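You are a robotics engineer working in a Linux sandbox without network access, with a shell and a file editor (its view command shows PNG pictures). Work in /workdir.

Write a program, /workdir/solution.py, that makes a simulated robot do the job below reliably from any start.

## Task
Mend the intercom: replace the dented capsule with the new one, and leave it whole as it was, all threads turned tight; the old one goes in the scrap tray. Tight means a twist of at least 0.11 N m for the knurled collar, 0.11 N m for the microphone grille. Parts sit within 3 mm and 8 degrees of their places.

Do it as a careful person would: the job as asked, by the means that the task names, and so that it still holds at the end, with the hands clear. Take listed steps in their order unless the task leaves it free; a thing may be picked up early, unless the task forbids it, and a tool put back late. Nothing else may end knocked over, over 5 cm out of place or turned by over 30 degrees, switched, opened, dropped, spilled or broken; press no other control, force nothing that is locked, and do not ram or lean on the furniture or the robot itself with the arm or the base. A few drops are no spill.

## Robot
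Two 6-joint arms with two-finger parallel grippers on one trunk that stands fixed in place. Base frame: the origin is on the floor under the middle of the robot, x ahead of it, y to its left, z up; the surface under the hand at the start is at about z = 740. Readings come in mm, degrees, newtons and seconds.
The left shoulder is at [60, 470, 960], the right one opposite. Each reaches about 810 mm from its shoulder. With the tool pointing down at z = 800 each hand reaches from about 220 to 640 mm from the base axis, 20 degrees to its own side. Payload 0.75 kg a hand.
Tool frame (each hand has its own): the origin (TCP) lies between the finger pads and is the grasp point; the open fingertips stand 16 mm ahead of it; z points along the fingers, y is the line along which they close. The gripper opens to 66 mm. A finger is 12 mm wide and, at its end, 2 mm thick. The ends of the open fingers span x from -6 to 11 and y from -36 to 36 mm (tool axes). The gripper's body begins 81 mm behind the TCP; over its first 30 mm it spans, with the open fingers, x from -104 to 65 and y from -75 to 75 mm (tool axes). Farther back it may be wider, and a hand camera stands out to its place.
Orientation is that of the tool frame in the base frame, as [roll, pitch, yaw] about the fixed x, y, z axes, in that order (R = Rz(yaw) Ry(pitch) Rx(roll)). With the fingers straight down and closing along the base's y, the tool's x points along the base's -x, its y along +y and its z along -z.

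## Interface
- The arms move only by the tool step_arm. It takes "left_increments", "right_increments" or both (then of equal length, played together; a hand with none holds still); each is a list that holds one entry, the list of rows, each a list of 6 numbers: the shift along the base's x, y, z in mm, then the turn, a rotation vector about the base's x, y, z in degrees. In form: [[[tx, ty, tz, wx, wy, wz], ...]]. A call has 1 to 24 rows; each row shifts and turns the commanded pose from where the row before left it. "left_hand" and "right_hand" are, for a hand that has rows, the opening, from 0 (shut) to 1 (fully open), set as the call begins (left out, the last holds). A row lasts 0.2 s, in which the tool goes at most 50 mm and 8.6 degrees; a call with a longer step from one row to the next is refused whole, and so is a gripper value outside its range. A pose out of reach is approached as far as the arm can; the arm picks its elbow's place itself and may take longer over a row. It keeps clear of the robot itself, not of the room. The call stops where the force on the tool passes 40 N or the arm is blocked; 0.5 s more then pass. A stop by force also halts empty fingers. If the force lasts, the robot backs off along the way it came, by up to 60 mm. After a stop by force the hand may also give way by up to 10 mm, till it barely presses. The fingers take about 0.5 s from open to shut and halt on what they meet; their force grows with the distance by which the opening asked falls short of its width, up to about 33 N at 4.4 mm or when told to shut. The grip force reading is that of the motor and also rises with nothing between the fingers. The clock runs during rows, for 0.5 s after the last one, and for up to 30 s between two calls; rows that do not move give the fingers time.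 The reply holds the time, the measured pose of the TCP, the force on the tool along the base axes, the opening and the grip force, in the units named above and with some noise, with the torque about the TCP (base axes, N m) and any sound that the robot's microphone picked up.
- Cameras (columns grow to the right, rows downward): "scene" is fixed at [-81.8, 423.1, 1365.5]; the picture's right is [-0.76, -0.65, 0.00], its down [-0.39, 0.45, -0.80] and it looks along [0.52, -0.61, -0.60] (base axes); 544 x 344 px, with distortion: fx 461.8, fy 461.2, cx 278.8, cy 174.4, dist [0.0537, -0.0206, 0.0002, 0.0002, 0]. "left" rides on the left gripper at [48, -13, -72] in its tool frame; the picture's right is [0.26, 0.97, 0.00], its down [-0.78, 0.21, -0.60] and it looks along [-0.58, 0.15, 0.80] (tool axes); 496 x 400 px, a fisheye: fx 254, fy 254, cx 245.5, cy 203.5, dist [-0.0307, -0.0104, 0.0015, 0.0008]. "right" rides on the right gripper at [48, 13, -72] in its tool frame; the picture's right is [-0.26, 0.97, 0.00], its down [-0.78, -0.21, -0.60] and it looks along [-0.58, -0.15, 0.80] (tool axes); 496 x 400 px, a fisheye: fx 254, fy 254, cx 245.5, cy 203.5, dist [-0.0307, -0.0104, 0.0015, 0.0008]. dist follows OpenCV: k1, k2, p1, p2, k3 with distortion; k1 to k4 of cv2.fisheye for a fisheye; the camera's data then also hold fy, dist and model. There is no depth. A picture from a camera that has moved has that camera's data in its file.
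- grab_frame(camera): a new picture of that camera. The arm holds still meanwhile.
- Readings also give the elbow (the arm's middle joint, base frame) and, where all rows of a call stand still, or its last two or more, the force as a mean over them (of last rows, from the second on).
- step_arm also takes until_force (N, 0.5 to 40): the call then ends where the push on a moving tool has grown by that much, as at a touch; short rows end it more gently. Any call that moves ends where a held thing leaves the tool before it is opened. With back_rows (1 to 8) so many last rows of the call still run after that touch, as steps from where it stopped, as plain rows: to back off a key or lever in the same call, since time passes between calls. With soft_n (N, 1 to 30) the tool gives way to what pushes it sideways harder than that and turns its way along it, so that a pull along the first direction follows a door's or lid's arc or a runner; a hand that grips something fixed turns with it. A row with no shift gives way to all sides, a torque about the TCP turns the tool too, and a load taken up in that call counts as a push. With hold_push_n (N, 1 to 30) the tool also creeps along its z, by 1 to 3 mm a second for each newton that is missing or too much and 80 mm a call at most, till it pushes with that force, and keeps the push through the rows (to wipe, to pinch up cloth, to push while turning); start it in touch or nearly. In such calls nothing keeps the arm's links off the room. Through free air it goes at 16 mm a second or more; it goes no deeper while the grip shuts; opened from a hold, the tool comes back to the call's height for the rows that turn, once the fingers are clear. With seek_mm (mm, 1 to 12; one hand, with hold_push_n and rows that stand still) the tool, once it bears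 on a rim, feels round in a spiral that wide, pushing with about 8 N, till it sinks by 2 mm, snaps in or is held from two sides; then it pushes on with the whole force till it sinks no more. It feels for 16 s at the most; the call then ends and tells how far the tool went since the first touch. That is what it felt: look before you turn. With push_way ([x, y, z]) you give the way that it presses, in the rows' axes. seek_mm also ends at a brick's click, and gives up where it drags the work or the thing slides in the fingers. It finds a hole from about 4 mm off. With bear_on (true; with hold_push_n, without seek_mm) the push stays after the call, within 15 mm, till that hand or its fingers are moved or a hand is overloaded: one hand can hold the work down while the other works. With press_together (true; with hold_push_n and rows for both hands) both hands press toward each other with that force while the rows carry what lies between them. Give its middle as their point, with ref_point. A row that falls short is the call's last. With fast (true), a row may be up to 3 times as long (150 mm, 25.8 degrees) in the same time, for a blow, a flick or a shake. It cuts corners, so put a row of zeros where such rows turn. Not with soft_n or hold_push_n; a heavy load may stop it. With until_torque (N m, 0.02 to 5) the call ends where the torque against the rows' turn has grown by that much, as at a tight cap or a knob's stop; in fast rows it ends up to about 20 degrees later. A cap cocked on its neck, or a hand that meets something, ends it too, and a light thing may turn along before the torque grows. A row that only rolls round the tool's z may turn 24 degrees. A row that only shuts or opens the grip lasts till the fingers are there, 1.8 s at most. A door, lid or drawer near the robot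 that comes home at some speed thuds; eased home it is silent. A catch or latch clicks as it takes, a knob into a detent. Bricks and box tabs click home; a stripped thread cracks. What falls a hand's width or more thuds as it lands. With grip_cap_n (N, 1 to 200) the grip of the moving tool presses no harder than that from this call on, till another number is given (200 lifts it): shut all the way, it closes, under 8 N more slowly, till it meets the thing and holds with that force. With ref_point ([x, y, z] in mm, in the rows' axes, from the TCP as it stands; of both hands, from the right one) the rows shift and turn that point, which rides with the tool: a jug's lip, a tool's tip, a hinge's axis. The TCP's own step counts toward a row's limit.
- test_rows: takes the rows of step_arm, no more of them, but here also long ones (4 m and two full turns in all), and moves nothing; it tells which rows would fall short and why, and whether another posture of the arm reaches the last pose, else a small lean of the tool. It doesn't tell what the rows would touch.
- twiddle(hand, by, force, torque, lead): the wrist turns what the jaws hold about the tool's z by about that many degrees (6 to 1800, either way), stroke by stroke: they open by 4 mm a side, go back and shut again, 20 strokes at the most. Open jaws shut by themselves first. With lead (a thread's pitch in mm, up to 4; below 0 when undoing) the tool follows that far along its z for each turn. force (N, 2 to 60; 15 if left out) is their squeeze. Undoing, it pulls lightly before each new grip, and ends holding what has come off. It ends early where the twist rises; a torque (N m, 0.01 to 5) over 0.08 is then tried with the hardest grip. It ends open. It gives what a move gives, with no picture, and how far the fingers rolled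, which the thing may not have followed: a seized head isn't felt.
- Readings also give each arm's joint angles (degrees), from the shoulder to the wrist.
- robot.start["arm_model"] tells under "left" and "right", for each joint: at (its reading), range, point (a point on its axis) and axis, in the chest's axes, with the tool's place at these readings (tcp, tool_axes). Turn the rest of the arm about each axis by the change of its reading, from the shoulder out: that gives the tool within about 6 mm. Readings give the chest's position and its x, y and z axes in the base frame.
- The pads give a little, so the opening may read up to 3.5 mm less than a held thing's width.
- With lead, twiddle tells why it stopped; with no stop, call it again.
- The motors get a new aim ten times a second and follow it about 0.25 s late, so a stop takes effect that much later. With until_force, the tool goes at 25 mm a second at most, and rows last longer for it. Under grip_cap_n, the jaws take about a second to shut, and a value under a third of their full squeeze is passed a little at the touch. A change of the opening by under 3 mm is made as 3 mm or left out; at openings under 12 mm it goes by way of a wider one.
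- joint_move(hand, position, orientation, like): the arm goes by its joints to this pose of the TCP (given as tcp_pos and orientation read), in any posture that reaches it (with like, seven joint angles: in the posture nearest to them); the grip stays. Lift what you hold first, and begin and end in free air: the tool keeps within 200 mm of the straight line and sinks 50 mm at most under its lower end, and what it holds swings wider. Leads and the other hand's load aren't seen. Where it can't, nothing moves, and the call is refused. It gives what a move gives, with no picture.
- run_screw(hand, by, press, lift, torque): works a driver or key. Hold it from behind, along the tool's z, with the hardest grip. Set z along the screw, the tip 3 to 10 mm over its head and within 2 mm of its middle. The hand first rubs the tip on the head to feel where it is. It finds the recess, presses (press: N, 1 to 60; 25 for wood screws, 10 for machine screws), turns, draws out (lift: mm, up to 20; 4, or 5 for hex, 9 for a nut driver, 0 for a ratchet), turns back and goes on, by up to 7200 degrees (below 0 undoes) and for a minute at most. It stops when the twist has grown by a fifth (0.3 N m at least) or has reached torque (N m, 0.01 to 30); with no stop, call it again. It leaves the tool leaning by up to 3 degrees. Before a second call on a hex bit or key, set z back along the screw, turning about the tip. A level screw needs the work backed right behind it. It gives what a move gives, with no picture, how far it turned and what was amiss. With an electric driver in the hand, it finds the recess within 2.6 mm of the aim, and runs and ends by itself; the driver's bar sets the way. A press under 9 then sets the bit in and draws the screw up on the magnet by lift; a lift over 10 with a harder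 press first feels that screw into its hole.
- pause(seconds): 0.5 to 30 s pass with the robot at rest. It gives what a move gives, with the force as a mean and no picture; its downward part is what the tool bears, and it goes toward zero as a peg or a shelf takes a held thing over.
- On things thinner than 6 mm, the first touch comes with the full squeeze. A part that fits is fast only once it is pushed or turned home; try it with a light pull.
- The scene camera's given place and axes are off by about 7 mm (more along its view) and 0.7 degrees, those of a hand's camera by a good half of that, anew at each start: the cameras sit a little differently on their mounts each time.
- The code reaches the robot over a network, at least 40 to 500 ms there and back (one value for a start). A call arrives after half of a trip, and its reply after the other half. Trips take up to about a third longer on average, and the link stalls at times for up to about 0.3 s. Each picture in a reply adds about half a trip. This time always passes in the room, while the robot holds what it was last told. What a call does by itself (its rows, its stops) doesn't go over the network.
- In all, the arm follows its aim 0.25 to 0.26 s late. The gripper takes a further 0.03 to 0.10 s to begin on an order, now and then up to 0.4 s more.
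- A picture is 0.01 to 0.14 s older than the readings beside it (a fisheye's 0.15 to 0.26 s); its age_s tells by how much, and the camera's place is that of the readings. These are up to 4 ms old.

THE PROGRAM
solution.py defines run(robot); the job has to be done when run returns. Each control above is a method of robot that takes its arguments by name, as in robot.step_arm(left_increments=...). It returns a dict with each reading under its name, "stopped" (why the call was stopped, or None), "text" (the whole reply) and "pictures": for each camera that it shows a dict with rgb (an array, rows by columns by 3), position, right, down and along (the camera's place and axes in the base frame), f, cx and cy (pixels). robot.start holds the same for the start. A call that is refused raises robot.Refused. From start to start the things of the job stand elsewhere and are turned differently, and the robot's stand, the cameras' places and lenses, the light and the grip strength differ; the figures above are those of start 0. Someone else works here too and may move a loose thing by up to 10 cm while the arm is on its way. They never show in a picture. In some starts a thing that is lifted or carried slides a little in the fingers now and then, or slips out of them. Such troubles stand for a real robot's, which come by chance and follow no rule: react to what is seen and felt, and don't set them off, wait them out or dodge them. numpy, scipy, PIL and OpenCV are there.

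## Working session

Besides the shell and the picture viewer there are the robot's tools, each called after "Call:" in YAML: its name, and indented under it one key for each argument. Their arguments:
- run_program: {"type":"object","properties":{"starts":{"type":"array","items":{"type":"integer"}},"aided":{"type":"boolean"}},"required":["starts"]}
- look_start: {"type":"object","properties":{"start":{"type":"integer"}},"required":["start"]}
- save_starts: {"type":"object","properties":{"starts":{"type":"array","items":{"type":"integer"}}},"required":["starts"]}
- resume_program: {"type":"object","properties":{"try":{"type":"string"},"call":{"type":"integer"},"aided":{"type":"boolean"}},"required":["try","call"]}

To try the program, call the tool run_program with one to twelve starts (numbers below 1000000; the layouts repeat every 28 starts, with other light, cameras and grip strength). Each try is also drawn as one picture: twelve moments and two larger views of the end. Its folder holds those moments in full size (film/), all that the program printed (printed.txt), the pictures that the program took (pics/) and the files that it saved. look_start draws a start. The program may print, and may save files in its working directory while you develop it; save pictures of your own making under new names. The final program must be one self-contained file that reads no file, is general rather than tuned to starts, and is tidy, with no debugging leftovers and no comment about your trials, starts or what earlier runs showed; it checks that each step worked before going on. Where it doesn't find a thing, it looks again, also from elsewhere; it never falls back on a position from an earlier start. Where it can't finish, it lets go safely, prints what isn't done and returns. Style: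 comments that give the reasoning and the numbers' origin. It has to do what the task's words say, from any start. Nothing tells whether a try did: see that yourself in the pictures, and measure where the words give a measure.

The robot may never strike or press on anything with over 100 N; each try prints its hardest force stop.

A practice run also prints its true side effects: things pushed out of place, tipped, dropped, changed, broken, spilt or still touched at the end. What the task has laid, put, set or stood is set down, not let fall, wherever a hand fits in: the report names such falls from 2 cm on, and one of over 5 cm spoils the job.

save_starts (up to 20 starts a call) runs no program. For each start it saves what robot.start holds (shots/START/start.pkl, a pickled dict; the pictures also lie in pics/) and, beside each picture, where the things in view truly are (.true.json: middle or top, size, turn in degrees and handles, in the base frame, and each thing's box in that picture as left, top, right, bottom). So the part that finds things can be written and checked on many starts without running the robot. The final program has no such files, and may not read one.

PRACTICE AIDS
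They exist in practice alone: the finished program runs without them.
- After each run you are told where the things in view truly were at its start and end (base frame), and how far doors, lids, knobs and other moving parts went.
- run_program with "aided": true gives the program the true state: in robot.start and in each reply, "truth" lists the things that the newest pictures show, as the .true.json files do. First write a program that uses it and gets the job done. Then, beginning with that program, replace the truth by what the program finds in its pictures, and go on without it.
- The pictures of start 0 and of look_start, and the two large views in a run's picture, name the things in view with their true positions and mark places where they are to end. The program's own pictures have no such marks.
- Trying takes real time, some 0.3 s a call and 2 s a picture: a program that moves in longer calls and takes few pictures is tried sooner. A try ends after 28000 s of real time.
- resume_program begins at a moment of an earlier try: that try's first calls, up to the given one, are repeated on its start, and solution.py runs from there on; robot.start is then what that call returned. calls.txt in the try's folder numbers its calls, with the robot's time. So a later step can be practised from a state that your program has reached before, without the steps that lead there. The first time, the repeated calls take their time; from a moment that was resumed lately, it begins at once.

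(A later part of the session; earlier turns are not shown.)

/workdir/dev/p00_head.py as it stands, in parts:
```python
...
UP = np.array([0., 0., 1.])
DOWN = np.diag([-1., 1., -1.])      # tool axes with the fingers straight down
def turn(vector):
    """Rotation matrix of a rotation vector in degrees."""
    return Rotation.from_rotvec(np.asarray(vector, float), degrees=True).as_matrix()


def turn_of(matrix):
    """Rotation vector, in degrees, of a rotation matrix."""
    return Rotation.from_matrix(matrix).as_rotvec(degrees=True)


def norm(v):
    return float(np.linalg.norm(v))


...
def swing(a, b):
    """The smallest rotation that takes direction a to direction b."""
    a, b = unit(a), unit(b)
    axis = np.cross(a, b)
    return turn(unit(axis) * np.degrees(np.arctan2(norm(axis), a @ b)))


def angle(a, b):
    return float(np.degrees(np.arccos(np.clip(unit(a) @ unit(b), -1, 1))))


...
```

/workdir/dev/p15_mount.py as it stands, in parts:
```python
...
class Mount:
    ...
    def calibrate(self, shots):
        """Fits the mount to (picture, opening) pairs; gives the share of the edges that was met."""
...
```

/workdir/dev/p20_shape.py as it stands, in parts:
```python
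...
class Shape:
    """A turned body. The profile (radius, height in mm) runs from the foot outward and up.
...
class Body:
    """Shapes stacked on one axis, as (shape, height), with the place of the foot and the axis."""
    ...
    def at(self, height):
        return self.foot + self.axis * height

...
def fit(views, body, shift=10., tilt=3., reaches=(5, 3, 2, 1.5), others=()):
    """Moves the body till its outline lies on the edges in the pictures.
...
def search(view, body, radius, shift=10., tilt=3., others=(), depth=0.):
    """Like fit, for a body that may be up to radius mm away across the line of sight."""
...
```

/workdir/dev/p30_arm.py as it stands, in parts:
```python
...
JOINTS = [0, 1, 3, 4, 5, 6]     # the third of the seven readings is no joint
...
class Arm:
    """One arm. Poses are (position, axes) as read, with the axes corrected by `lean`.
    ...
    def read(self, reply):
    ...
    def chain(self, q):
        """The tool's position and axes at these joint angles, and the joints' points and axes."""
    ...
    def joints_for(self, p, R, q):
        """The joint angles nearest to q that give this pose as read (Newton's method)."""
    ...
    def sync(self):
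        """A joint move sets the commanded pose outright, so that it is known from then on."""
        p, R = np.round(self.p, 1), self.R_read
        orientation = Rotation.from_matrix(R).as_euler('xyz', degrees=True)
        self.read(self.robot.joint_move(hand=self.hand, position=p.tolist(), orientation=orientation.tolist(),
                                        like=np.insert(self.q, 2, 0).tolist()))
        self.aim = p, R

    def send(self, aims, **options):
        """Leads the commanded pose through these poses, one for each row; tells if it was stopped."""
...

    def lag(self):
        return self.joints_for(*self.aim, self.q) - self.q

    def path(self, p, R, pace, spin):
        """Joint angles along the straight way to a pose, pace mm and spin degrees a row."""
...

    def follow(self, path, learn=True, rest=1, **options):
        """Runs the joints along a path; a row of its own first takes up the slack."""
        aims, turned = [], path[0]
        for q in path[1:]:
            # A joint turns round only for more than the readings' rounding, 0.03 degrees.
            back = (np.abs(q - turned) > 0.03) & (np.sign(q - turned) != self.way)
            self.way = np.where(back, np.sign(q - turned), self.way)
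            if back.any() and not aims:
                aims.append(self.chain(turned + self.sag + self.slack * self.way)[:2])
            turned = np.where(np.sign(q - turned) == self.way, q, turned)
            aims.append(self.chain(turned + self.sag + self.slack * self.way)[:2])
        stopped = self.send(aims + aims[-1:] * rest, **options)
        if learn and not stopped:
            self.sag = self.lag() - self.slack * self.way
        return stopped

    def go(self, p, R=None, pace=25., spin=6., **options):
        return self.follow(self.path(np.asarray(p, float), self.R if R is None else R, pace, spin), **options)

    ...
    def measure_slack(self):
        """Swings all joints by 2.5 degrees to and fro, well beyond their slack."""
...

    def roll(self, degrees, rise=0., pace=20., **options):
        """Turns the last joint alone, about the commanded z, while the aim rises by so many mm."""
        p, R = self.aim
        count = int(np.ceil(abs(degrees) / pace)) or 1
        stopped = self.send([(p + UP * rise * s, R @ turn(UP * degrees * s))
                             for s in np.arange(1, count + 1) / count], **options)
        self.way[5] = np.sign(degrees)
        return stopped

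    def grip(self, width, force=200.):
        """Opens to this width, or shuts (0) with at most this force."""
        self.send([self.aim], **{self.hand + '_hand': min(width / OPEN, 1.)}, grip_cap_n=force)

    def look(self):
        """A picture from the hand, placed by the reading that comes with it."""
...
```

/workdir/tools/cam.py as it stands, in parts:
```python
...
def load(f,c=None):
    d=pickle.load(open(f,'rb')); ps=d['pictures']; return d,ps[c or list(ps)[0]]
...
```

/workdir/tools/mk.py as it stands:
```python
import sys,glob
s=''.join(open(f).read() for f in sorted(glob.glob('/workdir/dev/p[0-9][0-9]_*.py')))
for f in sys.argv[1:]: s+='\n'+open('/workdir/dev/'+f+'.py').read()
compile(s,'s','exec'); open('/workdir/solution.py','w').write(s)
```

Call:
run_program:
  starts: [0,4]
  aided: true

```text
start 0: the program ran to its end; ended at 122 s after 91 calls; force stops 0; side effects: none; picture: runs/013_start0/film.png
truly, at the start (base frame, mm): intercom microphone middle [346.0, -49.0, 778.0], turned -62.0 degrees; new capsule middle [436.0, -285.0, 763.0], turned -135.0 degrees; microphone grille middle [346.0, -49.0, 831.0], turned -62.0 degrees; scrap tray top [438.0, 122.0, 744.0], turned -115.0 degrees; capsule board middle [421.0, -257.0, 748.0], turned -81.0 degrees; scrap tray middle [438.0, 122.0, 751.0], turned -115.0 degrees; intercom leaflet middle [638.0, -56.0, 873.0], turned -92.0 degrees
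truly, at the end (base frame, mm): intercom microphone middle [346.0, -49.0, 778.0], turned -62.0 degrees; new capsule middle [436.0, -285.0, 763.0], turned -135.0 degrees; microphone grille middle [346.0, -49.0, 831.0], turned -62.0 degrees; scrap tray top [438.0, 122.0, 744.0], turned -115.0 degrees; scrap tray middle [438.0, 122.0, 751.0], turned -115.0 degrees; capsule board middle [421.0, -257.0, 748.0], turned -81.0 degrees; intercom leaflet middle [638.0, -56.0, 873.0], turned -92.0 degrees
slack [0.02 0.76 0.4  0.15 0.23 0.11] sag [-0.05 -1.02 -0.75  0.12  0.14 -0.17]
0 [0.31 0.68 2.74 0.16] [ 0.51 -0.72 -2.46  0.24] [-0.49  0.28 -1.66  0.16] [-0.39  0.58  0.74  0.16]
1 [-0.81  0.13  0.6   0.12] [-0.21 -0.17  0.9   0.12] [-0.11  0.03  1.    0.15] [ 0.19  0.43 -1.6   0.39]
2 [ 0.38 -1.54  0.83  0.21] [ 1.18 -0.14 -0.17  0.05] [ 0.08  0.46 -0.97  0.32] [ 0.58 -0.54 -0.67  0.11]
3 [-0.9  -0.16 -0.35  0.09] [-0.6   0.54  2.45  0.01] [-0.3   0.94 -0.65  0.35] [-0.3   0.24  1.15  0.33]
4 [ 0.75 -0.34 -1.86  0.4 ] [-1.55 -0.24  1.24  0.1 ] [ 0.45  0.96 -1.06  0.17] [0.35 0.26 0.24 0.15]
5 [ 1.28 -2.02 -0.46  0.02] [ 1.38 -0.02  0.94  0.21] [-0.82  0.18 -0.36  0.3 ] [-0.62  0.48 -0.76  0.22]
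6 [ 0.33 -1.03  1.76  0.53] [-0.47  0.97 -0.14  0.39] [ 0.03 -0.03 -2.04  0.21] [ 0.63 -1.73  0.26  0.43]
7 [-1.28  1.89 -0.27  0.21] [-1.08 -1.71  0.33  0.53] [0.52 1.99 1.93 0.51] [ 1.02  0.39 -0.67  0.22]
8 [ 0.15 -0.8  -0.06  0.15] [0.25 0.   0.24 0.02] [ 0.45 -0.1   0.44  0.35] [-0.05  0.5   0.44  0.02]
9 [-0.91  0.35 -2.25  0.2 ] [-0.81  0.15  1.35  0.08] [0.99 0.05 0.55 0.3 ] [-1.41 -1.45 -2.75  0.44]
10 [0.89 0.6  2.03 0.06] [ 0.99  0.8  -0.37  0.35] [-0.61  0.6   2.93  0.34] [ 0.19 -1.7  -3.47  0.3 ]
11 [ 1.3  -1.63  0.8   0.15] [-0.7  -0.63 -2.4   0.59] [-0.2   0.37 -0.9   0.1 ] [-0.1   1.37  3.1   0.7 ]
12 [-1.32  1.44  1.8   0.18] [-0.52  1.04 -1.2   0.05] [ 0.58 -1.56 -1.6   0.4 ] [1.68 0.84 1.5  0.26]
13 [-0.25 -0.58 -0.77  0.23] [-0.65 -0.78 -0.67  0.2 ] [-0.45  0.92  0.93  0.13] [-1.05  0.72 -0.27  0.41]
-3 [-0.7 -0.4 -0.2] [0.  0.2 0. ]
-3 [-0.3 -0.4 -1.1] [-0.2  0.3 -0.4]
-10 [1.1 0.3 2. ] [-0.  -0.1 -0.1]
3 [-0.1 -1.2 -1.6] [-0.4  0.2  0.2]
3 [-0.5  0.7  0.3] [ 0.2 -0.1  0.3]
10 [-1.3  1.   0.3] [ 0.3  0.1 -0.3]
-20 [0.3 0.8 1. ] [ 0.1 -0.2  0.1]
20 [-0.4 -0.2 -2.7] [-0.  -0.   0.2]
-1 [0.  0.  2.2] [ 0.1 -0.1 -0.1]
1 [ 0.6 -0.6 -0.2] [-0.2  0.3 -0.1]
-1 [ 0.6 -0.7 -0.5] [ 0.   0.1 -0.1]
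-1 [ 0.5 -0.9  0.4] [-0.2 -0.4 -0. ]
[0.23 0.18 0.02] [-0.04 -0.03 -0.02]
100 [-0.4 -0.3  0.6] 0.6000000109437995 [ 56.05  32.65  67.38  -0.53  79.68 155.69]
[-0.11  0.12 -0.06] [-0.08  0.03 -0.05]
-300 [ 0.2 -0.5  1.2] 0.7615743792973836 [  56.03   32.56   67.41   -0.69   79.6  -143.39]
[0.38 0.1  0.2 ] [-0.1   0.05  0.29]
300 [ 0.2 -0.4  1.7] 0.8062253799475997 [ 56.04  32.53  67.37  -0.67  79.63 155.81]
[0.11 0.1  0.1 ] [-0.06  0.03 -0.14]
-100 [-0.1  0.   1.7] 0.7280096310780013 [56.   32.49 67.43 -0.44 79.54 56.33]
[ 0.21 -0.15  0.13] [-0.11 -0.06  0.11]

start 4: the program ran to its end; ended at 146 s after 91 calls; force stops 0; side effects: none; picture: runs/013_start4/film.png
truly, at the start (base frame, mm): intercom microphone middle [388.0, -207.0, 778.0], turned -109.0 degrees; new capsule middle [372.0, -431.0, 752.0], turned 176.0 degrees; microphone grille middle [388.0, -207.0, 831.0], turned -109.0 degrees; scrap tray top [414.0, 4.0, 744.0], turned -117.0 degrees; scrap tray middle [414.0, 4.0, 751.0], turned -117.0 degrees; capsule board middle [402.0, -359.0, 748.0], turned -99.0 degrees; intercom leaflet middle [621.0, -125.0, 873.0], turned -85.0 degrees
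truly, at the end (base frame, mm): intercom microphone middle [388.0, -207.0, 778.0], turned -109.0 degrees; new capsule middle [372.0, -431.0, 752.0], turned 176.0 degrees; microphone grille middle [388.0, -207.0, 831.0], turned -109.0 degrees; scrap tray top [414.0, 4.0, 744.0], turned -117.0 degrees; capsule board middle [402.0, -359.0, 748.0], turned -99.0 degrees; intercom leaflet middle [621.0, -125.0, 873.0], turned -85.0 degrees; scrap tray middle [414.0, 4.0, 751.0], turned -117.0 degrees; t-shirt middle [548.0, 305.0, 751.0], its own corners (two of the hem, then the upper outer ends) [[705.0, 351.0, 749.0], [705.0, 259.0, 750.0], [603.0, 205.0, 750.0], [603.0, 406.0, 750.0]], the middle of its top edge [731.0, 305.0, 742.0], 29% lying open
3.1 -9.3]
slack [0.11 0.65 0.39 0.23 0.22 0.21] sag [ 0.08 -0.98 -0.28 -0.19 -0.28  0.11]
0 [ 0.41 -0.92 -0.46  0.48] [-0.79  0.88  0.34  0.43] [ 0.71 -0.42  1.04  0.27] [-0.69 -0.02 -0.76  0.43]
1 [ 0.19  0.03 -1.2   0.32] [ 0.99 -0.07  0.4   0.5 ] [-0.11 -1.07  0.4   0.33] [-0.11  1.13  0.5   0.28]
2 [-0.42 -0.24 -0.47  0.32] [0.48 0.76 0.93 0.17] [-0.12 -0.24 -0.97  0.04] [ 0.68 -0.74  1.53  0.24]
3 [ 0.1  -0.26 -0.35  0.1 ] [ 0.1  -0.16 -0.15  0.1 ] [-0.6   0.04  1.55  0.15] [ 0.4   0.24 -1.25  0.19]
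4 [-1.35  1.86 -0.56  0.36] [ 0.85  0.46 -0.46  0.38] [ 1.25 -1.54  1.04  0.36] [-0.85  0.46  1.54  0.21]
5 [-0.92 -1.32 -2.46  0.35] [1.08 0.28 1.84 0.1 ] [ 0.18 -0.22 -1.96  0.09] [-1.52  0.08  0.14  0.02]
6 [0.13 0.27 0.76 0.03] [ 0.33  0.17 -1.04  0.19] [-1.27  0.17  0.06  0.31] [ 1.43 -0.13  0.46  0.33]
7 [ 0.02  0.69 -0.87  0.42] [ 0.22 -0.81  1.03  0.4 ] [-0.38 -0.11  0.33  0.31] [ 0.02 -0.31 -0.47  0.22]
8 [0.35 0.3  0.04 0.3 ] [-0.15  1.2  -0.36  0.02] [-0.65  0.5  -0.16  0.3 ] [ 0.05 -1.4   0.14  0.27]
9 [-0.01  1.05 -0.35  0.27] [ 0.99 -0.85 -0.25  0.32] [-0.61 -0.15  0.15  0.13] [-0.11 -0.05  0.95  0.38]
10 [0.89 0.   0.23 0.29] [-0.01  0.7  -0.47  0.24] [-0.01 -0.7   0.43  0.36] [-1.51  1.    0.23  0.43]
11 [ 0.8  -2.33  0.1   0.23] [-0.4   0.47  0.    0.1 ] [0.   0.27 0.   0.1 ] [-0.4   0.97 -0.3   0.31]
12 [0.08 0.14 0.2  0.39] [-0.12 -0.06  0.    0.39] [0.08 0.24 0.   0.12] [ 0.58 -0.66 -0.7   0.17]
13 [-1.05  0.42  0.43  0.35] [ 0.95 -0.68  0.53  0.23] [-0.25  0.12 -0.97  0.02] [-0.75 -0.08 -0.67  0.08]
-3 [-0.3  0.   1.3] [ 0.2 -0.1  0.1]
-3 [ 1.5  0.1 -0.7] [ 0.1 -0.3 -0.1]
-10 [-0.8  0.6 -1.2] [0.1 0.5 0.2]
3 [ 0.7 -0.9  0.3] [-0.3 -0.1 -0.2]
3 [-1.2  1.2  0.7] [0.2 0.1 0.3]
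10 [ 0.1 -1.1 -1.5] [-0.1 -0.2 -0.3]
-20 [ 0.5 -1.3  2.5] [-0.  -0.1 -0.3]
20 [-0.9  0.5 -2.2] [-0.1  0.4  0.2]
-1 [1.  0.1 0.7] [-0.  -0.3 -0.1]
1 [-1.6  0.2  0.2] [0.3 0.1 0.4]
-1 [ 0.3 -0.7  0.3] [-0.4  0.1 -0.2]
-1 [0.2 1.  1.3] [ 0.2  0.1 -0. ]
[ 0.35 -0.2  -0.02] [0.01 0.11 0.05]
100 [0.7 1.2 0.7] 0.5099017153169096 [ 38.58  15.79  94.53   0.47  69.35 137.68]
[-0.05 -0.44  0.22] [-0.09  0.13 -0.04]
-300 [ 1.1  0.9 -0.6] 0.7071023029730247 [  38.59   15.69   94.95    0.31   68.69 -161.06]
[-0.02 -0.25  0.12] [-0.04  0.14  0.17]
300 [ 0.4  0.9 -0.1] 0.6082759633481731 [ 38.62  15.64  94.92   0.38  68.9  138.14]
[-0.44 -0.46  0.23] [-0.1   0.21 -0.21]
-100 [0.7 0.4 0.2] 0.5830932416735255 [38.6  15.63 94.88  0.24 68.99 38.87]
[-0.13  0.04  0.12] [0.   0.14 0.29]
```

```bash
cd /workdir && cat > dev/x2.py <<'E'
import pickle
np.set_printoptions(precision=2,suppress=True,linewidth=200)
def run(robot):
    L=Arm(robot,'left'); a=Arm(robot,'right')
    L.sync(); L.go([250,330,1050],DOWN)
    a.sync()
    m=np.array([346,-49,930.])
    a.go(m,DOWN); c0=a.joints_for(*a.aim,a.q); log=[]
    def step(c,tag,n=1):
        a.send([a.chain(c)[:2]]*n); log.append((tag,c-c0,a.q-c0,a.p.copy(),np.array(a.reply['right_joint angles'])[JOINTS]-c0,a.force))
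    for i in range(10): step(c0,'still')
    for j,amp in ((0,.5),(3,.6),(1,1.4),(2,1.),(4,.7)):
        for s in list(np.linspace(0,1,6)[1:])+list(np.linspace(1,-1,13)[1:])+list(np.linspace(-1,1,13)[1:])+[0]:
            c=c0.copy(); c[j]+=amp*s; step(c,j)
    pickle.dump(log,open('log.pkl','wb'))
E
python3 tools/mk.py x2
```

```text
(no output)
```

Call:
run_program:
  starts: [0]
  aided: true

```text
start 0: the program ran to its end; ended at 140 s after 164 calls; force stops 0; side effects: none; picture: runs/014_start0/film.png
truly, at the start (base frame, mm): intercom microphone middle [346.0, -49.0, 778.0], turned -62.0 degrees; new capsule middle [436.0, -285.0, 763.0], turned -135.0 degrees; microphone grille middle [346.0, -49.0, 831.0], turned -62.0 degrees; scrap tray top [438.0, 122.0, 744.0], turned -115.0 degrees; capsule board middle [421.0, -257.0, 748.0], turned -81.0 degrees; scrap tray middle [438.0, 122.0, 751.0], turned -115.0 degrees; intercom leaflet middle [638.0, -56.0, 873.0], turned -92.0 degrees
truly, at the end (base frame, mm): intercom microphone middle [346.0, -49.0, 778.0], turned -62.0 degrees; new capsule middle [436.0, -285.0, 763.0], turned -135.0 degrees; microphone grille middle [346.0, -49.0, 831.0], turned -62.0 degrees; scrap tray top [438.0, 122.0, 744.0], turned -115.0 degrees; scrap tray middle [438.0, 122.0, 751.0], turned -115.0 degrees; capsule board middle [421.0, -257.0, 748.0], turned -81.0 degrees; intercom leaflet middle [638.0, -56.0, 873.0], turned -92.0 degrees
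```

```bash
cd /workdir && python3 - <<'E'
import pickle,numpy as np
np.set_printoptions(precision=2,suppress=True,linewidth=200)
log=pickle.load(open('runs/014_start0/log.pkl','rb'))
for l in log[:10]: print(l[2],l[3],l[4],l[5])
for j in (0,3,1,2,4):
    L=[l for l in log if l[0]==j]
    print(j,'cmd',np.array([l[1][j] for l in L])); print('  ik ',np.array([l[2][j] for l in L])); print('  rd ',np.array([l[4][j] for l in L]).round(1)); print('  others sd',np.std([l[2] for l in L],0),np.std([l[4] for l in L],0))
E
```

```text
[ 0.08  0.41  0.76  0.09 -0.19 -0.17] [343.3 -50.2 918.9] [ 0.09  0.47  0.72  0.16 -0.17 -0.2 ] [-5.27 -7.8  -1.4 ]
[ 0.08  0.45  0.71  0.09 -0.16 -0.18] [343.4 -50.1 918.9] [ 0.09  0.47  0.72  0.16 -0.17 -0.2 ] [-4.92 -7.24 -1.24]
[ 0.08  0.46  0.67  0.09 -0.13 -0.17] [343.4 -50.  919. ] [ 0.09  0.47  0.62  0.06 -0.17 -0.2 ] [-5.01 -7.   -1.  ]
[ 0.08  0.47  0.64  0.09 -0.12 -0.18] [343.5 -50.  919. ] [ 0.09  0.47  0.62  0.06 -0.17 -0.2 ] [-4.57 -5.98 -0.98]
[ 0.08  0.49  0.61  0.09 -0.11 -0.17] [343.5 -49.9 919. ] [ 0.09  0.47  0.62  0.06 -0.07 -0.2 ] [-4.54 -6.16 -0.73]
[ 0.07  0.5   0.59  0.09 -0.1  -0.18] [343.6 -49.9 919. ] [ 0.09  0.47  0.62  0.06 -0.07 -0.2 ] [-3.88 -5.74 -0.61]
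[ 0.08  0.52  0.55  0.09 -0.07 -0.18] [343.6 -49.8 919.1] [ 0.09  0.47  0.52  0.06 -0.07 -0.2 ] [-3.69 -5.68 -0.55]
[ 0.07  0.53  0.53  0.09 -0.06 -0.19] [343.7 -49.8 919.1] [-0.01  0.47  0.52  0.06 -0.07 -0.2 ] [-3.39 -5.38 -0.98]
[ 0.07  0.53  0.52  0.09 -0.06 -0.19] [343.7 -49.8 919.1] [-0.01  0.57  0.52  0.06 -0.07 -0.2 ] [-3.58 -4.74 -0.25]
[ 0.07  0.57  0.5   0.09 -0.07 -0.19] [343.8 -49.7 918.9] [-0.01  0.57  0.52  0.06 -0.07 -0.2 ] [-3.32 -4.75 -0.18]
0 cmd [ 0.1   0.2   0.3   0.4   0.5   0.42  0.33  0.25  0.17  0.08  0.   -0.08 -0.17 -0.25 -0.33 -0.42 -0.5  -0.42 -0.33 -0.25 -0.17 -0.08  0.    0.08  0.17  0.25  0.33  0.42  0.5   0.  ]
  ik  [ 0.07  0.08  0.13  0.38  0.4   0.4   0.4   0.24  0.24  0.15  0.11  0.07  0.06  0.06 -0.06 -0.12 -0.24 -0.24 -0.25 -0.25 -0.25 -0.17 -0.1  -0.09 -0.07  0.02  0.14  0.19  0.26  0.14]
  rd  [-0.   0.1  0.1  0.4  0.4  0.4  0.4  0.2  0.2  0.1  0.1  0.1  0.1  0.1 -0.  -0.1 -0.2 -0.2 -0.2 -0.2 -0.2 -0.2 -0.1 -0.1 -0.1 -0.   0.2  0.2  0.3  0.1]
  others sd [0.2  0.08 0.1  0.06 0.07 0.11] [0.19 0.08 0.07 0.06 0.05 0.11]
3 cmd [ 0.12  0.24  0.36  0.48  0.6   0.5   0.4   0.3   0.2   0.1   0.   -0.1  -0.2  -0.3  -0.4  -0.5  -0.6  -0.5  -0.4  -0.3  -0.2  -0.1   0.    0.1   0.2   0.3   0.4   0.5   0.6   0.  ]
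  ik  [ 0.11  0.11  0.11  0.12  0.63  0.63  0.65  0.65  0.65  0.6   0.4   0.26  0.26  0.34 -0.45 -0.39 -0.39 -0.39 -0.39 -0.39 -0.39 -0.39 -0.44  0.2   0.2   0.2   0.2   0.29  0.29  0.28]
  rd  [ 0.1  0.1  0.2  0.2  0.7  0.7  0.6  0.6  0.6  0.6  0.4  0.3  0.3  0.3 -0.4 -0.4 -0.4 -0.4 -0.4 -0.4 -0.3 -0.3 -0.3  0.2  0.3  0.3  0.3  0.3  0.3  0.3]
  others sd [0.05 0.04 0.06 0.38 0.09 0.08] [0.04 0.04 0.02 0.37 0.07 0.06]
1 cmd [ 0.28  0.56  0.84  1.12  1.4   1.17  0.93  0.7   0.47  0.23  0.   -0.23 -0.47 -0.7  -0.93 -1.17 -1.4  -1.17 -0.93 -0.7  -0.47 -0.23  0.    0.23  0.47  0.7   0.93  1.17  1.4   0.  ]
  ik  [0.9  0.93 1.14 1.22 1.31 1.42 1.39 1.48 1.45 1.48 1.42 1.42 1.44 1.41 1.08 1.07 0.46 0.35 0.36 0.36 0.34 0.32 0.4  0.69 0.91 0.98 1.37 1.36 1.63 1.65]
  rd  [0.9 1.  1.1 1.3 1.4 1.5 1.5 1.5 1.5 1.5 1.5 1.5 1.4 1.4 1.1 1.1 0.5 0.4 0.4 0.4 0.4 0.4 0.4 0.7 1.  1.  1.4 1.4 1.7 1.7]
  others sd [0.02 0.44 0.14 0.07 0.14 0.04] [0.02 0.44 0.14 0.08 0.15 0.04]
2 cmd [ 0.2   0.4   0.6   0.8   1.    0.83  0.67  0.5   0.33  0.17  0.   -0.17 -0.33 -0.5  -0.67 -0.83 -1.   -0.83 -0.67 -0.5  -0.33 -0.17  0.    0.17  0.33  0.5   0.67  0.83  1.    0.  ]
  ik  [ 0.69  0.71  0.74  1.03  1.22  1.3   1.27  1.06  0.77  0.83  0.53  0.54  0.24  0.09 -0.08 -0.31 -0.69 -0.7  -0.46 -0.42 -0.03  0.41  0.31  0.31  0.69  1.08  1.04  1.3   1.36  0.62]
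  rd  [ 0.6  0.6  0.6  1.   1.2  1.2  1.1  0.9  0.7  0.7  0.5  0.5  0.2  0.1 -0.2 -0.3 -0.6 -0.7 -0.6 -0.5  0.   0.3  0.3  0.3  0.7  1.   1.1  1.2  1.3  0.5]
  others sd [0.02 0.1  0.6  0.04 0.19 0.04] [0.04 0.12 0.58 0.05 0.18 0.02]
4 cmd [ 0.14  0.28  0.42  0.56  0.7   0.58  0.47  0.35  0.23  0.12  0.   -0.12 -0.23 -0.35 -0.47 -0.58 -0.7  -0.58 -0.47 -0.35 -0.23 -0.12  0.    0.12  0.23  0.35  0.47  0.58  0.7   0.  ]
  ik  [-0.04 -0.02 -0.02  0.36  0.38  0.4   0.41  0.35  0.26  0.26  0.14 -0.17 -0.16 -0.16 -0.54 -0.52 -0.49 -0.46 -0.46 -0.47 -0.51 -0.53 -0.32 -0.08 -0.06 -0.08  0.55  0.43  0.39  0.03]
  rd  [ 0.   0.   0.   0.4  0.4  0.4  0.4  0.4  0.2  0.2  0.2 -0.1 -0.2 -0.2 -0.5 -0.5 -0.5 -0.5 -0.5 -0.5 -0.5 -0.5 -0.3 -0.1 -0.1 -0.1  0.6  0.5  0.4  0.1]
  others sd [0.02 0.07 0.06 0.09 0.35 0.04] [0.04 0.08 0.05 0.08 0.36 0.03]
```

```bash
cd /workdir && cat > dev/x2.py <<'E'
import pickle
np.set_printoptions(precision=2,suppress=True,linewidth=200)
def run(robot):
    L=Arm(robot,'left'); a=Arm(robot,'right')
    L.sync(); L.go([250,330,1050],DOWN)
    a.sync()
    m=np.array([t for t in robot.start['truth'] if t['name']=='intercom microphone'][0]['centre'],float); m[2]=930
    a.go(m,DOWN); a.measure_slack(); c0=a.joints_for(m,DOWN,a.q)
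    rng=np.random.default_rng(0)
    sg=np.array([.5,1,1,1,-1,1.])
    for amp,n,relax in ((1,1,0),(1,3,0),(1,8,0),(2,2,0),(2,6,0),(1,1,1),(1,3,1),(2,2,1),(2,6,1)):
        E=[];P=[]
        for i in range(9):
            q=c0+rng.uniform(-.2,.2,6); w=np.sign(sg); c=q+a.sag+a.slack*w
            back=q+a.sag-a.slack*w-amp*sg
            cs=[back,back]+list(np.linspace(back+2*a.slack*w,c,n+1)[1:])+[c]+[c-relax*a.slack*w]
            a.send([a.chain(x)[:2] for x in cs]); E.append(a.q-q); P.append(a.p-a.chain(q)[0])
        print(amp,n,relax,'q mean',np.mean(E,0),'sd',np.std(E,0),'p sd',np.std(P,0))
E
python3 tools/mk.py x2
```

```text
(no output)
```

Call:
run_program:
  starts: [0,4]
  aided: true

```text
start 0: the program crashed; ended at 77 s after 37 calls; force stops 0; side effects: none; picture: runs/015_start0/film.png
truly, at the start (base frame, mm): intercom microphone middle [346.0, -49.0, 778.0], turned -62.0 degrees; new capsule middle [436.0, -285.0, 763.0], turned -135.0 degrees; microphone grille middle [346.0, -49.0, 831.0], turned -62.0 degrees; scrap tray top [438.0, 122.0, 744.0], turned -115.0 degrees; capsule board middle [421.0, -257.0, 748.0], turned -81.0 degrees; scrap tray middle [438.0, 122.0, 751.0], turned -115.0 degrees; intercom leaflet middle [638.0, -56.0, 873.0], turned -92.0 degrees
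truly, at the end (base frame, mm): intercom microphone middle [346.0, -49.0, 778.0], turned -62.0 degrees; new capsule middle [436.0, -285.0, 763.0], turned -135.0 degrees; microphone grille middle [346.0, -49.0, 831.0], turned -62.0 degrees; scrap tray top [438.0, 122.0, 744.0], turned -115.0 degrees; scrap tray middle [438.0, 122.0, 751.0], turned -115.0 degrees; capsule board middle [421.0, -257.0, 748.0], turned -81.0 degrees; intercom leaflet middle [638.0, -56.0, 873.0], turned -92.0 degrees
1 1 0 q mean [-0.06 -0.01 -0.1   0.18  0.01 -0.15] sd [0.07 0.3  0.46 0.09 0.26 0.13] p sd [0.86 1.   1.01]
1 3 0 q mean [-0.04 -0.09  0.23  0.08 -0.12 -0.05] sd [0.08 0.2  0.24 0.05 0.18 0.18] p sd [0.74 0.5  1.14]
1 8 0 q mean [-0.05 -0.19  0.58 -0.01 -0.55 -0.11] sd [0.03 0.17 0.3  0.11 0.29 0.13] p sd [0.31 0.51 1.32]
Traceback (most recent call last):
  File "solution.py", line 591, in run
    a.send([a.chain(x)[:2] for x in cs]); E.append(a.q-q); P.append(a.p-a.chain(q)[0])
    ~~~~~~^^^^^^^^^^^^^^^^^^^^^^^^^^^^^^
  File "solution.py", line 496, in send
    self.read(self.robot.step_arm(**{self.hand + '_increments': [rows]}, **options))
              ~~~~~~~~~~~~~~~~~~~^^^^^^^^^^^^^^^^^^^^^^^^^^^^^^^^^^^^^^^^^^^^^^^^^^
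Refused: row 1 steps farther than a row can; nothing moved

start 4: the program ran to its end; ended at 212 s after 89 calls; force stops 0; side effects: none; picture: runs/015_start4/film.png
truly, at the start (base frame, mm): intercom microphone middle [388.0, -207.0, 778.0], turned -109.0 degrees; new capsule middle [372.0, -431.0, 752.0], turned 176.0 degrees; microphone grille middle [388.0, -207.0, 831.0], turned -109.0 degrees; scrap tray top [414.0, 4.0, 744.0], turned -117.0 degrees; scrap tray middle [414.0, 4.0, 751.0], turned -117.0 degrees; capsule board middle [402.0, -359.0, 748.0], turned -99.0 degrees; intercom leaflet middle [621.0, -125.0, 873.0], turned -85.0 degrees
truly, at the end (base frame, mm): intercom microphone middle [388.0, -207.0, 778.0], turned -109.0 degrees; new capsule middle [372.0, -431.0, 752.0], turned 176.0 degrees; microphone grille middle [388.0, -207.0, 831.0], turned -109.0 degrees; scrap tray top [414.0, 4.0, 744.0], turned -117.0 degrees; capsule board middle [402.0, -359.0, 748.0], turned -99.0 degrees; intercom leaflet middle [621.0, -125.0, 873.0], turned -85.0 degrees; scrap tray middle [414.0, 4.0, 751.0], turned -117.0 degrees; t-shirt middle [548.0, 305.0, 751.0], its own corners (two of the hem, then the upper outer ends) [[705.0, 351.0, 749.0], [705.0, 259.0, 750.0], [603.0, 205.0, 750.0], [603.0, 406.0, 750.0]], the middle of its top edge [731.0, 305.0, 742.0], 29% lying open
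1 1 0 q mean [-0.05 -0.06 -0.06 -0.16  0.01  0.08] sd [0.11 0.12 0.16 0.09 0.2  0.2 ] p sd [0.62 0.61 0.66]
1 3 0 q mean [-0.06  0.12 -0.35 -0.09  0.09  0.  ] sd [0.08 0.19 0.25 0.11 0.2  0.11] p sd [0.73 0.46 0.55]
1 8 0 q mean [-0.13 -0.06 -0.2  -0.15  0.01 -0.11] sd [0.06 0.19 0.16 0.06 0.2  0.17] p sd [0.39 0.51 0.97]
2 2 0 q mean [-0.34 -0.15 -0.28 -0.15  0.15 -0.41] sd [0.14 0.16 0.24 0.11 0.22 0.15] p sd [0.87 0.77 0.62]
2 6 0 q mean [-0.16 -0.12 -0.26 -0.2   0.14 -0.13] sd [0.05 0.07 0.07 0.13 0.12 0.14] p sd [0.28 0.54 0.35]
1 1 1 q mean [-0.3  -0.12 -0.41 -0.15  0.16 -0.38] sd [0.14 0.14 0.2  0.09 0.13 0.16] p sd [0.81 0.89 0.67]
1 3 1 q mean [-0.28 -0.08 -0.41 -0.2   0.22 -0.36] sd [0.08 0.14 0.19 0.1  0.12 0.15] p sd [0.54 0.54 0.51]
2 2 1 q mean [-0.16  0.07 -0.57 -0.2   0.22 -0.35] sd [0.11 0.12 0.21 0.11 0.13 0.16] p sd [0.71 0.76 0.51]
2 6 1 q mean [-0.26 -0.1  -0.46 -0.23  0.19 -0.39] sd [0.06 0.06 0.07 0.07 0.1  0.12] p sd [0.32 0.44 0.43]
```

```bash
cd /workdir && python3 - <<'E'
t=open('dev/p30_arm.py').read()
a=t.index('    def follow('); b=t.index('    def roll(')
t=t[:a]+'''    def follow(self, path, learn=1., relax=True, **options):
        """Runs the joints along a path; a row of its own first takes up the slack.

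        learn is the share of the miss that is put down to sag. relax ends with the aim in the
        middle of the slack, since a joint that is left at its edge creeps on.
        """
        aims, turned = [], path[0]
        for q in path[1:]:
            # A joint that sticks cannot make a step much under 0.1 degrees.
            back = (np.abs(q - turned) > 0.06) & (np.sign(q - turned) != self.way)
            self.way = np.where(back, np.sign(q - turned), self.way)
            if back.any() and not aims:
                aims.append(turned + self.sag + self.slack * self.way)
            turned = np.where(np.sign(q - turned) == self.way, q, turned)
            aims.append(turned + self.sag + self.slack * self.way)
        driven = self.way != 0
        if relax:
            aims += [aims[-1], turned + self.sag]
            self.way = np.zeros(6)
        stopped = self.send([self.chain(q)[:2] for q in aims], **options)
        if not stopped:
            self.sag = self.sag + learn * driven * (turned - self.q)
        return stopped

    def go(self, p, R=None, pace=25., spin=6., **options):
        return self.follow(self.path(np.asarray(p, float), self.R if R is None else R, pace, spin), **options)

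    def settle(self, p, R, pace=5., within=0.6):
        """Goes to a pose in free air. The joints stick and slip by about 0.5 mm, so it may take tries."""
        for attempt in range(10):
            self.go(p, R, pace, learn=0.5)
            miss = self.p - p
            if max(norm(miss[:2]), 0.5 * abs(miss[2]), angle(self.R[:, 2], R[:, 2])) < within * (1 + 0.08 * attempt):
                break
        return attempt

    def measure_slack(self):
        """Swings all joints by 2.5 degrees to and fro, well beyond their slack."""
        start, misses = self.q, []
        signs = np.array([1, -1, -1, 1, 1, 1])
        for way in (signs, -signs) * 3:
            goal = start + 1.25 * way
            self.follow(np.linspace(self.q, goal, 7), learn=0.)
            misses.append(goal - self.q)
        to, fro = np.mean(misses[0::2], 0), np.mean(misses[1::2], 0)
        self.slack = np.clip(self.slack + signs * (to - fro) / 2, 0.02, 2)
        self.sag = self.sag + (to + fro) / 2

'''+t[b:]
t=t.replace('''    def lag(self):
        return self.joints_for(*self.aim, self.q) - self.q

''','').replace("        self.way[5] = np.sign(degrees)\n","")
open('dev/p30_arm.py','w').write(t)
E
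cat > dev/p25_parts.py <<'E'
# ---------------------------------------------------------------- the parts

# Profiles measured in hand-camera pictures from many sides (radius, height in mm).
STAND = Shape([(0, 0), (55.7, 0.6), (56, 9.1), (24.7, 15.7), (18.8, 21.7), (24.6, 54.3), (24.6, 62), (0, 62)],
              [(23.9, 19.6), (56, 9.1), (24.9, 62)], plain=range(7, 13))
GRILLE = Shape([(0, 0), (25.1, 0), (25.1, 47.3), (22.5, 54.5), (0, 57)], [(22.3, 54.7)], plain=(2, 7))


E
cat > dev/xlib.py <<'E'
import pickle
np.set_printoptions(precision=2,suppress=True,linewidth=200)
class Spy:
    def __init__(s,r): s.r=r; s.start=r.start; s.Refused=r.Refused; s.truth=r.start.get('truth'); s.n=0
    def __getattr__(s,k):
        f=getattr(s.r,k)
        def g(**a):
            o=f(**a); s.n+=1
            if k=='grab_frame': s.truth=o.get('truth',s.truth)
            else:
                ex=[l for l in o.get('text','').split('\n') if not l.startswith(('left_','right_','chest','time'))]
                if ex: print('   >>',s.n,k,' | '.join(ex))
            return o
        return g
def tr(robot,*names):
    for t in robot.truth or []:
        if 'centre' in t and t['name'] not in('intercom leaflet','scrap tray','t-shirt','capsule board') and (not names or any(n in t['name'] for n in names)): print('      T',t['name'],t['centre'],t.get('size'),'yaw',t.get('yaw'),'tilt',t.get('tilt'),t.get('foot_top_z'))
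def snap(a,tag):
    v=a.look(); v.slopes=None; v.truth=a.robot.truth; v.width=a.width
    d=dict(v.__dict__); d['rgb']=d['rgb'].astype('uint8'); del d['smooth']; pickle.dump(d,open(tag+'.view','wb')); return v
def keep(a,L,**k):
    pickle.dump(dict(arms=[{n:getattr(x,n) for n in('lean','slack','sag','way','aim','model')}|dict(mR=x.mount.R,mt=x.mount.t) for x in(a,L)],**k),open(f'state{a.robot.n}.pkl','wb')); print('state kept at',a.robot.n)
def back(robot,f):
    d=pickle.load(open(f,'rb')); robot.start['arm_model']={'right':d['arms'][0]['model'],'left':d['arms'][1]['model']}; out=[]
    robot.n=int(f.split('state')[-1][:-4])
    for h,s in zip(('right','left'),d['arms']):
        x=Arm(robot,h); x.mount.R=s.pop('mR'); x.mount.t=s.pop('mt'); x.__dict__.update(s); out.append(x)
    return out[0],out[1],d
def st(a,tag): print(tag,'p',a.p,'tilt',turn_of(swing(-UP,a.R[:,2]))[:2],'j6',round(a.q[5],1),'w',a.width,'F',a.force,'T',a.torque,'t',a.reply['time'])
def upright(a): return swing(a.R[:,2],-UP)@a.R
def orbit(a,c,tag,dist=70,angs=(0,25,45,60),rolls=(0,)):
    az=np.degrees(np.arctan2(c[1]+470,c[0]-60)); k=0
    for rl in rolls:
        for ang in (angs if k==0 else angs[::-1]):
            R=turn([0,0,az])@turn([0,-ang,0])@DOWN@turn([0,0,rl])
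            a.go(c-dist*R[:,2]-5*R[:,0],R); a.send([a.aim]*2); snap(a,f'{tag}{k}'); k+=1
    a.go(c+UP*max(dist,70),turn([0,0,az])@DOWN)
E
cat > dev/x3.py <<'E'
def run(robot):
    robot=Spy(robot)
    L=Arm(robot,'left'); a=Arm(robot,'right')
    for x in (L,a): print('mount',x.mount.calibrate([(robot.start['pictures'][x.hand],66.)]))
    L.sync(); L.go([250,330,1050],DOWN)
    a.sync()
    m=np.array([t for t in robot.start['truth'] if t['name']=='intercom microphone'][0]['centre'],float); m[2]=740
    a.go(m+UP*200,DOWN); a.measure_slack(); print(a.slack,a.sag)
    mic=Body([(STAND,0),(GRILLE,62)],m)
    for h,rad in ((200,25),(160,8),(150,3)):
        print('tries',a.settle(mic.at(h),upright(a))); v=snap(a,f'a{h}')
        mic=search(v,mic,rad,depth=rad/2); mic=fit(v,mic); print(mic.foot,mic.axis*57.3,mic.support)
        E=swing(mic.axis,UP); a.lean=E@a.lean; mic=Body(mic.stack,v.tool[1]+E@(mic.foot-v.tool[1]))
    a.roll(160-a.q[5]); R=upright(a)
    print('tries',a.settle(mic.at(98),R)); st(a,'at'); keep(a,L,foot=mic.foot)
    for k in range(4):
        v=snap(a,f'b{k}'); b=fit(v,Body(STAND,mic.foot),others=[Body(GRILLE,mic.at(62))]); g=fit(v,Body(GRILLE,mic.at(62)))
        print('base',b.foot,b.axis*57.3,b.support,'grille',g.foot,g.axis*57.3,g.support); tr(robot,'mic')
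        a.grip(0); st(a,'shut')
        for i in range(8 if k in(0,2) else 1):
            a.roll(-40 if k in(0,2) else -320,rise=.11 if k in(0,2) else .9); st(a,' roll')
        a.grip(60); a.roll(160-a.q[5]); st(a,'back')
    v=snap(a,'b4'); tr(robot); keep(a,L,foot=mic.foot)
E
python3 tools/mk.py xlib x3
```

```text
(no output)
```

Call:
run_program:
  starts: [0]
  aided: true

```text
start 0: the program ran to its end; ended at 104 s after 64 calls; force stops 0; side effects: none; picture: runs/016_start0/film.png
truly, at the start (base frame, mm): intercom microphone middle [346.0, -49.0, 778.0], turned -62.0 degrees; new capsule middle [436.0, -285.0, 763.0], turned -135.0 degrees; microphone grille middle [346.0, -49.0, 831.0], turned -62.0 degrees; scrap tray top [438.0, 122.0, 744.0], turned -115.0 degrees; capsule board middle [421.0, -257.0, 748.0], turned -81.0 degrees; scrap tray middle [438.0, 122.0, 751.0], turned -115.0 degrees; intercom leaflet middle [638.0, -56.0, 873.0], turned -92.0 degrees
truly, at the end (base frame, mm): intercom microphone middle [346.0, -49.0, 778.0], turned -61.0 degrees; new capsule middle [436.0, -285.0, 763.0], turned -135.0 degrees; microphone grille middle [346.0, -49.0, 833.0], turned 137.0 degrees; scrap tray top [438.0, 122.0, 744.0], turned -115.0 degrees; scrap tray middle [438.0, 122.0, 751.0], turned -115.0 degrees; capsule board middle [421.0, -257.0, 748.0], turned -81.0 degrees; intercom leaflet middle [638.0, -56.0, 873.0], turned -92.0 degrees
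bout the tool's z of: [170.0, -170.0]
 roll p [346.7 -52.1 840.5] tilt [-0.04 -0.05] j6 0.5 w 48.2 F [1.5 1.5 0.1] T [-0.03  0.06 -0.02] t 83.9
   >> 53 step_arm right joints allow a turn about the tool's z of: [210.0, -130.0]
 roll p [346.6 -52.3 840.6] tilt [-0.06  0.03] j6 -39.6 w 48.2 F [0.8 1.  0.2] T [ 0.03  0.03 -0.03] t 85.0
   >> 54 step_arm right joints allow a turn about the tool's z of: [250.0, -90.0]
 roll p [346.6 -52.5 840.7] tilt [-0.11  0.07] j6 -79.7 w 48.2 F [1.3 0.8 0.2] T [ 0.1   0.01 -0.01] t 86.0
   >> 55 step_arm right joints allow a turn about the tool's z of: [290.0, -50.0]
 roll p [346.6 -52.7 841. ] tilt [-0.13  0.04] j6 -119.6 w 48.2 F [-0.8 -1.  -0.4] T [0.06 0.01 0.  ] t 87.0
   >> 56 step_arm right joints allow a turn about the tool's z of: [330.0, -10.0]
 roll p [346.7 -52.6 841.5] tilt [-0.24  0.05] j6 -159.6 w 48.2 F [-0.5 -0.4 -0.4] T [ 0.01  0.05 -0.05] t 88.0
   >> 57 step_arm right joints allow a turn about the tool's z of: [330.0, -10.0]
   >> 58 step_arm right joints allow a turn about the tool's z of: [10.0, -330.0]
back p [346.7 -52.  841.8] tilt [-0.04 -0.04] j6 159.5 w 60.2 F [-1.3 -1.4 -1.5] T [ 0.09 -0.12  0.  ] t 93.0
base [346.5  -52.98 738.55] [ 0.94  1.75 57.27] 0.9080118694362018 grille [346.67 -52.79 802.71] [-0.05 -0.15 57.3 ] 0.9657320872274143
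      T intercom microphone [346.0, -49.0, 778.0] [112.0, 112.0, 76.0] yaw -61.0 tilt 0 [740.0, 816.0]
      T microphone grille [346.0, -49.0, 833.0] [48.0, 48.0, 57.0] yaw 177.0 tilt 0 [804.0, 861.0]
   >> 60 step_arm right joints allow a turn about the tool's z of: [10.0, -330.0]
shut p [346.8 -51.8 842. ] tilt [-0.04 -0.04] j6 159.8 w 49.0 F [-0.62 -1.2  -0.37] T [ 0.08 -0.16  0.01] t 94.7
   >> 61 step_arm right joints allow a turn about the tool's z of: [330.0, -10.0]
 roll p [347.5 -52.1 842.6] tilt [-0.13 -0.11] j6 -159.6 w 49.0 F [-0.5 -1.6  0. ] T [ 0.09 -0.11  0.01] t 98.8
   >> 62 step_arm right joints allow a turn about the tool's z of: [330.0, -10.0]
   >> 63 step_arm right joints allow a turn about the tool's z of: [10.0, -330.0]
back p [347.5 -51.8 843.5] tilt [-0.07 -0.13] j6 159.6 w 59.9 F [ 1.5  1.6 -1. ] T [-0.14  0.04  0.03] t 103.6
      T intercom microphone [346.0, -49.0, 778.0] [112.0, 112.0, 76.0] yaw -61.0 tilt 0 [740.0, 816.0]
      T new capsule [436.0, -285.0, 763.0] [26.0, 26.0, 31.0] yaw -135.0 tilt 0 [748.0, 779.0]
      T microphone grille [346.0, -49.0, 833.0] [48.0, 48.0, 57.0] yaw 137.0 tilt 0 [804.0, 861.0]
state kept at 64
```

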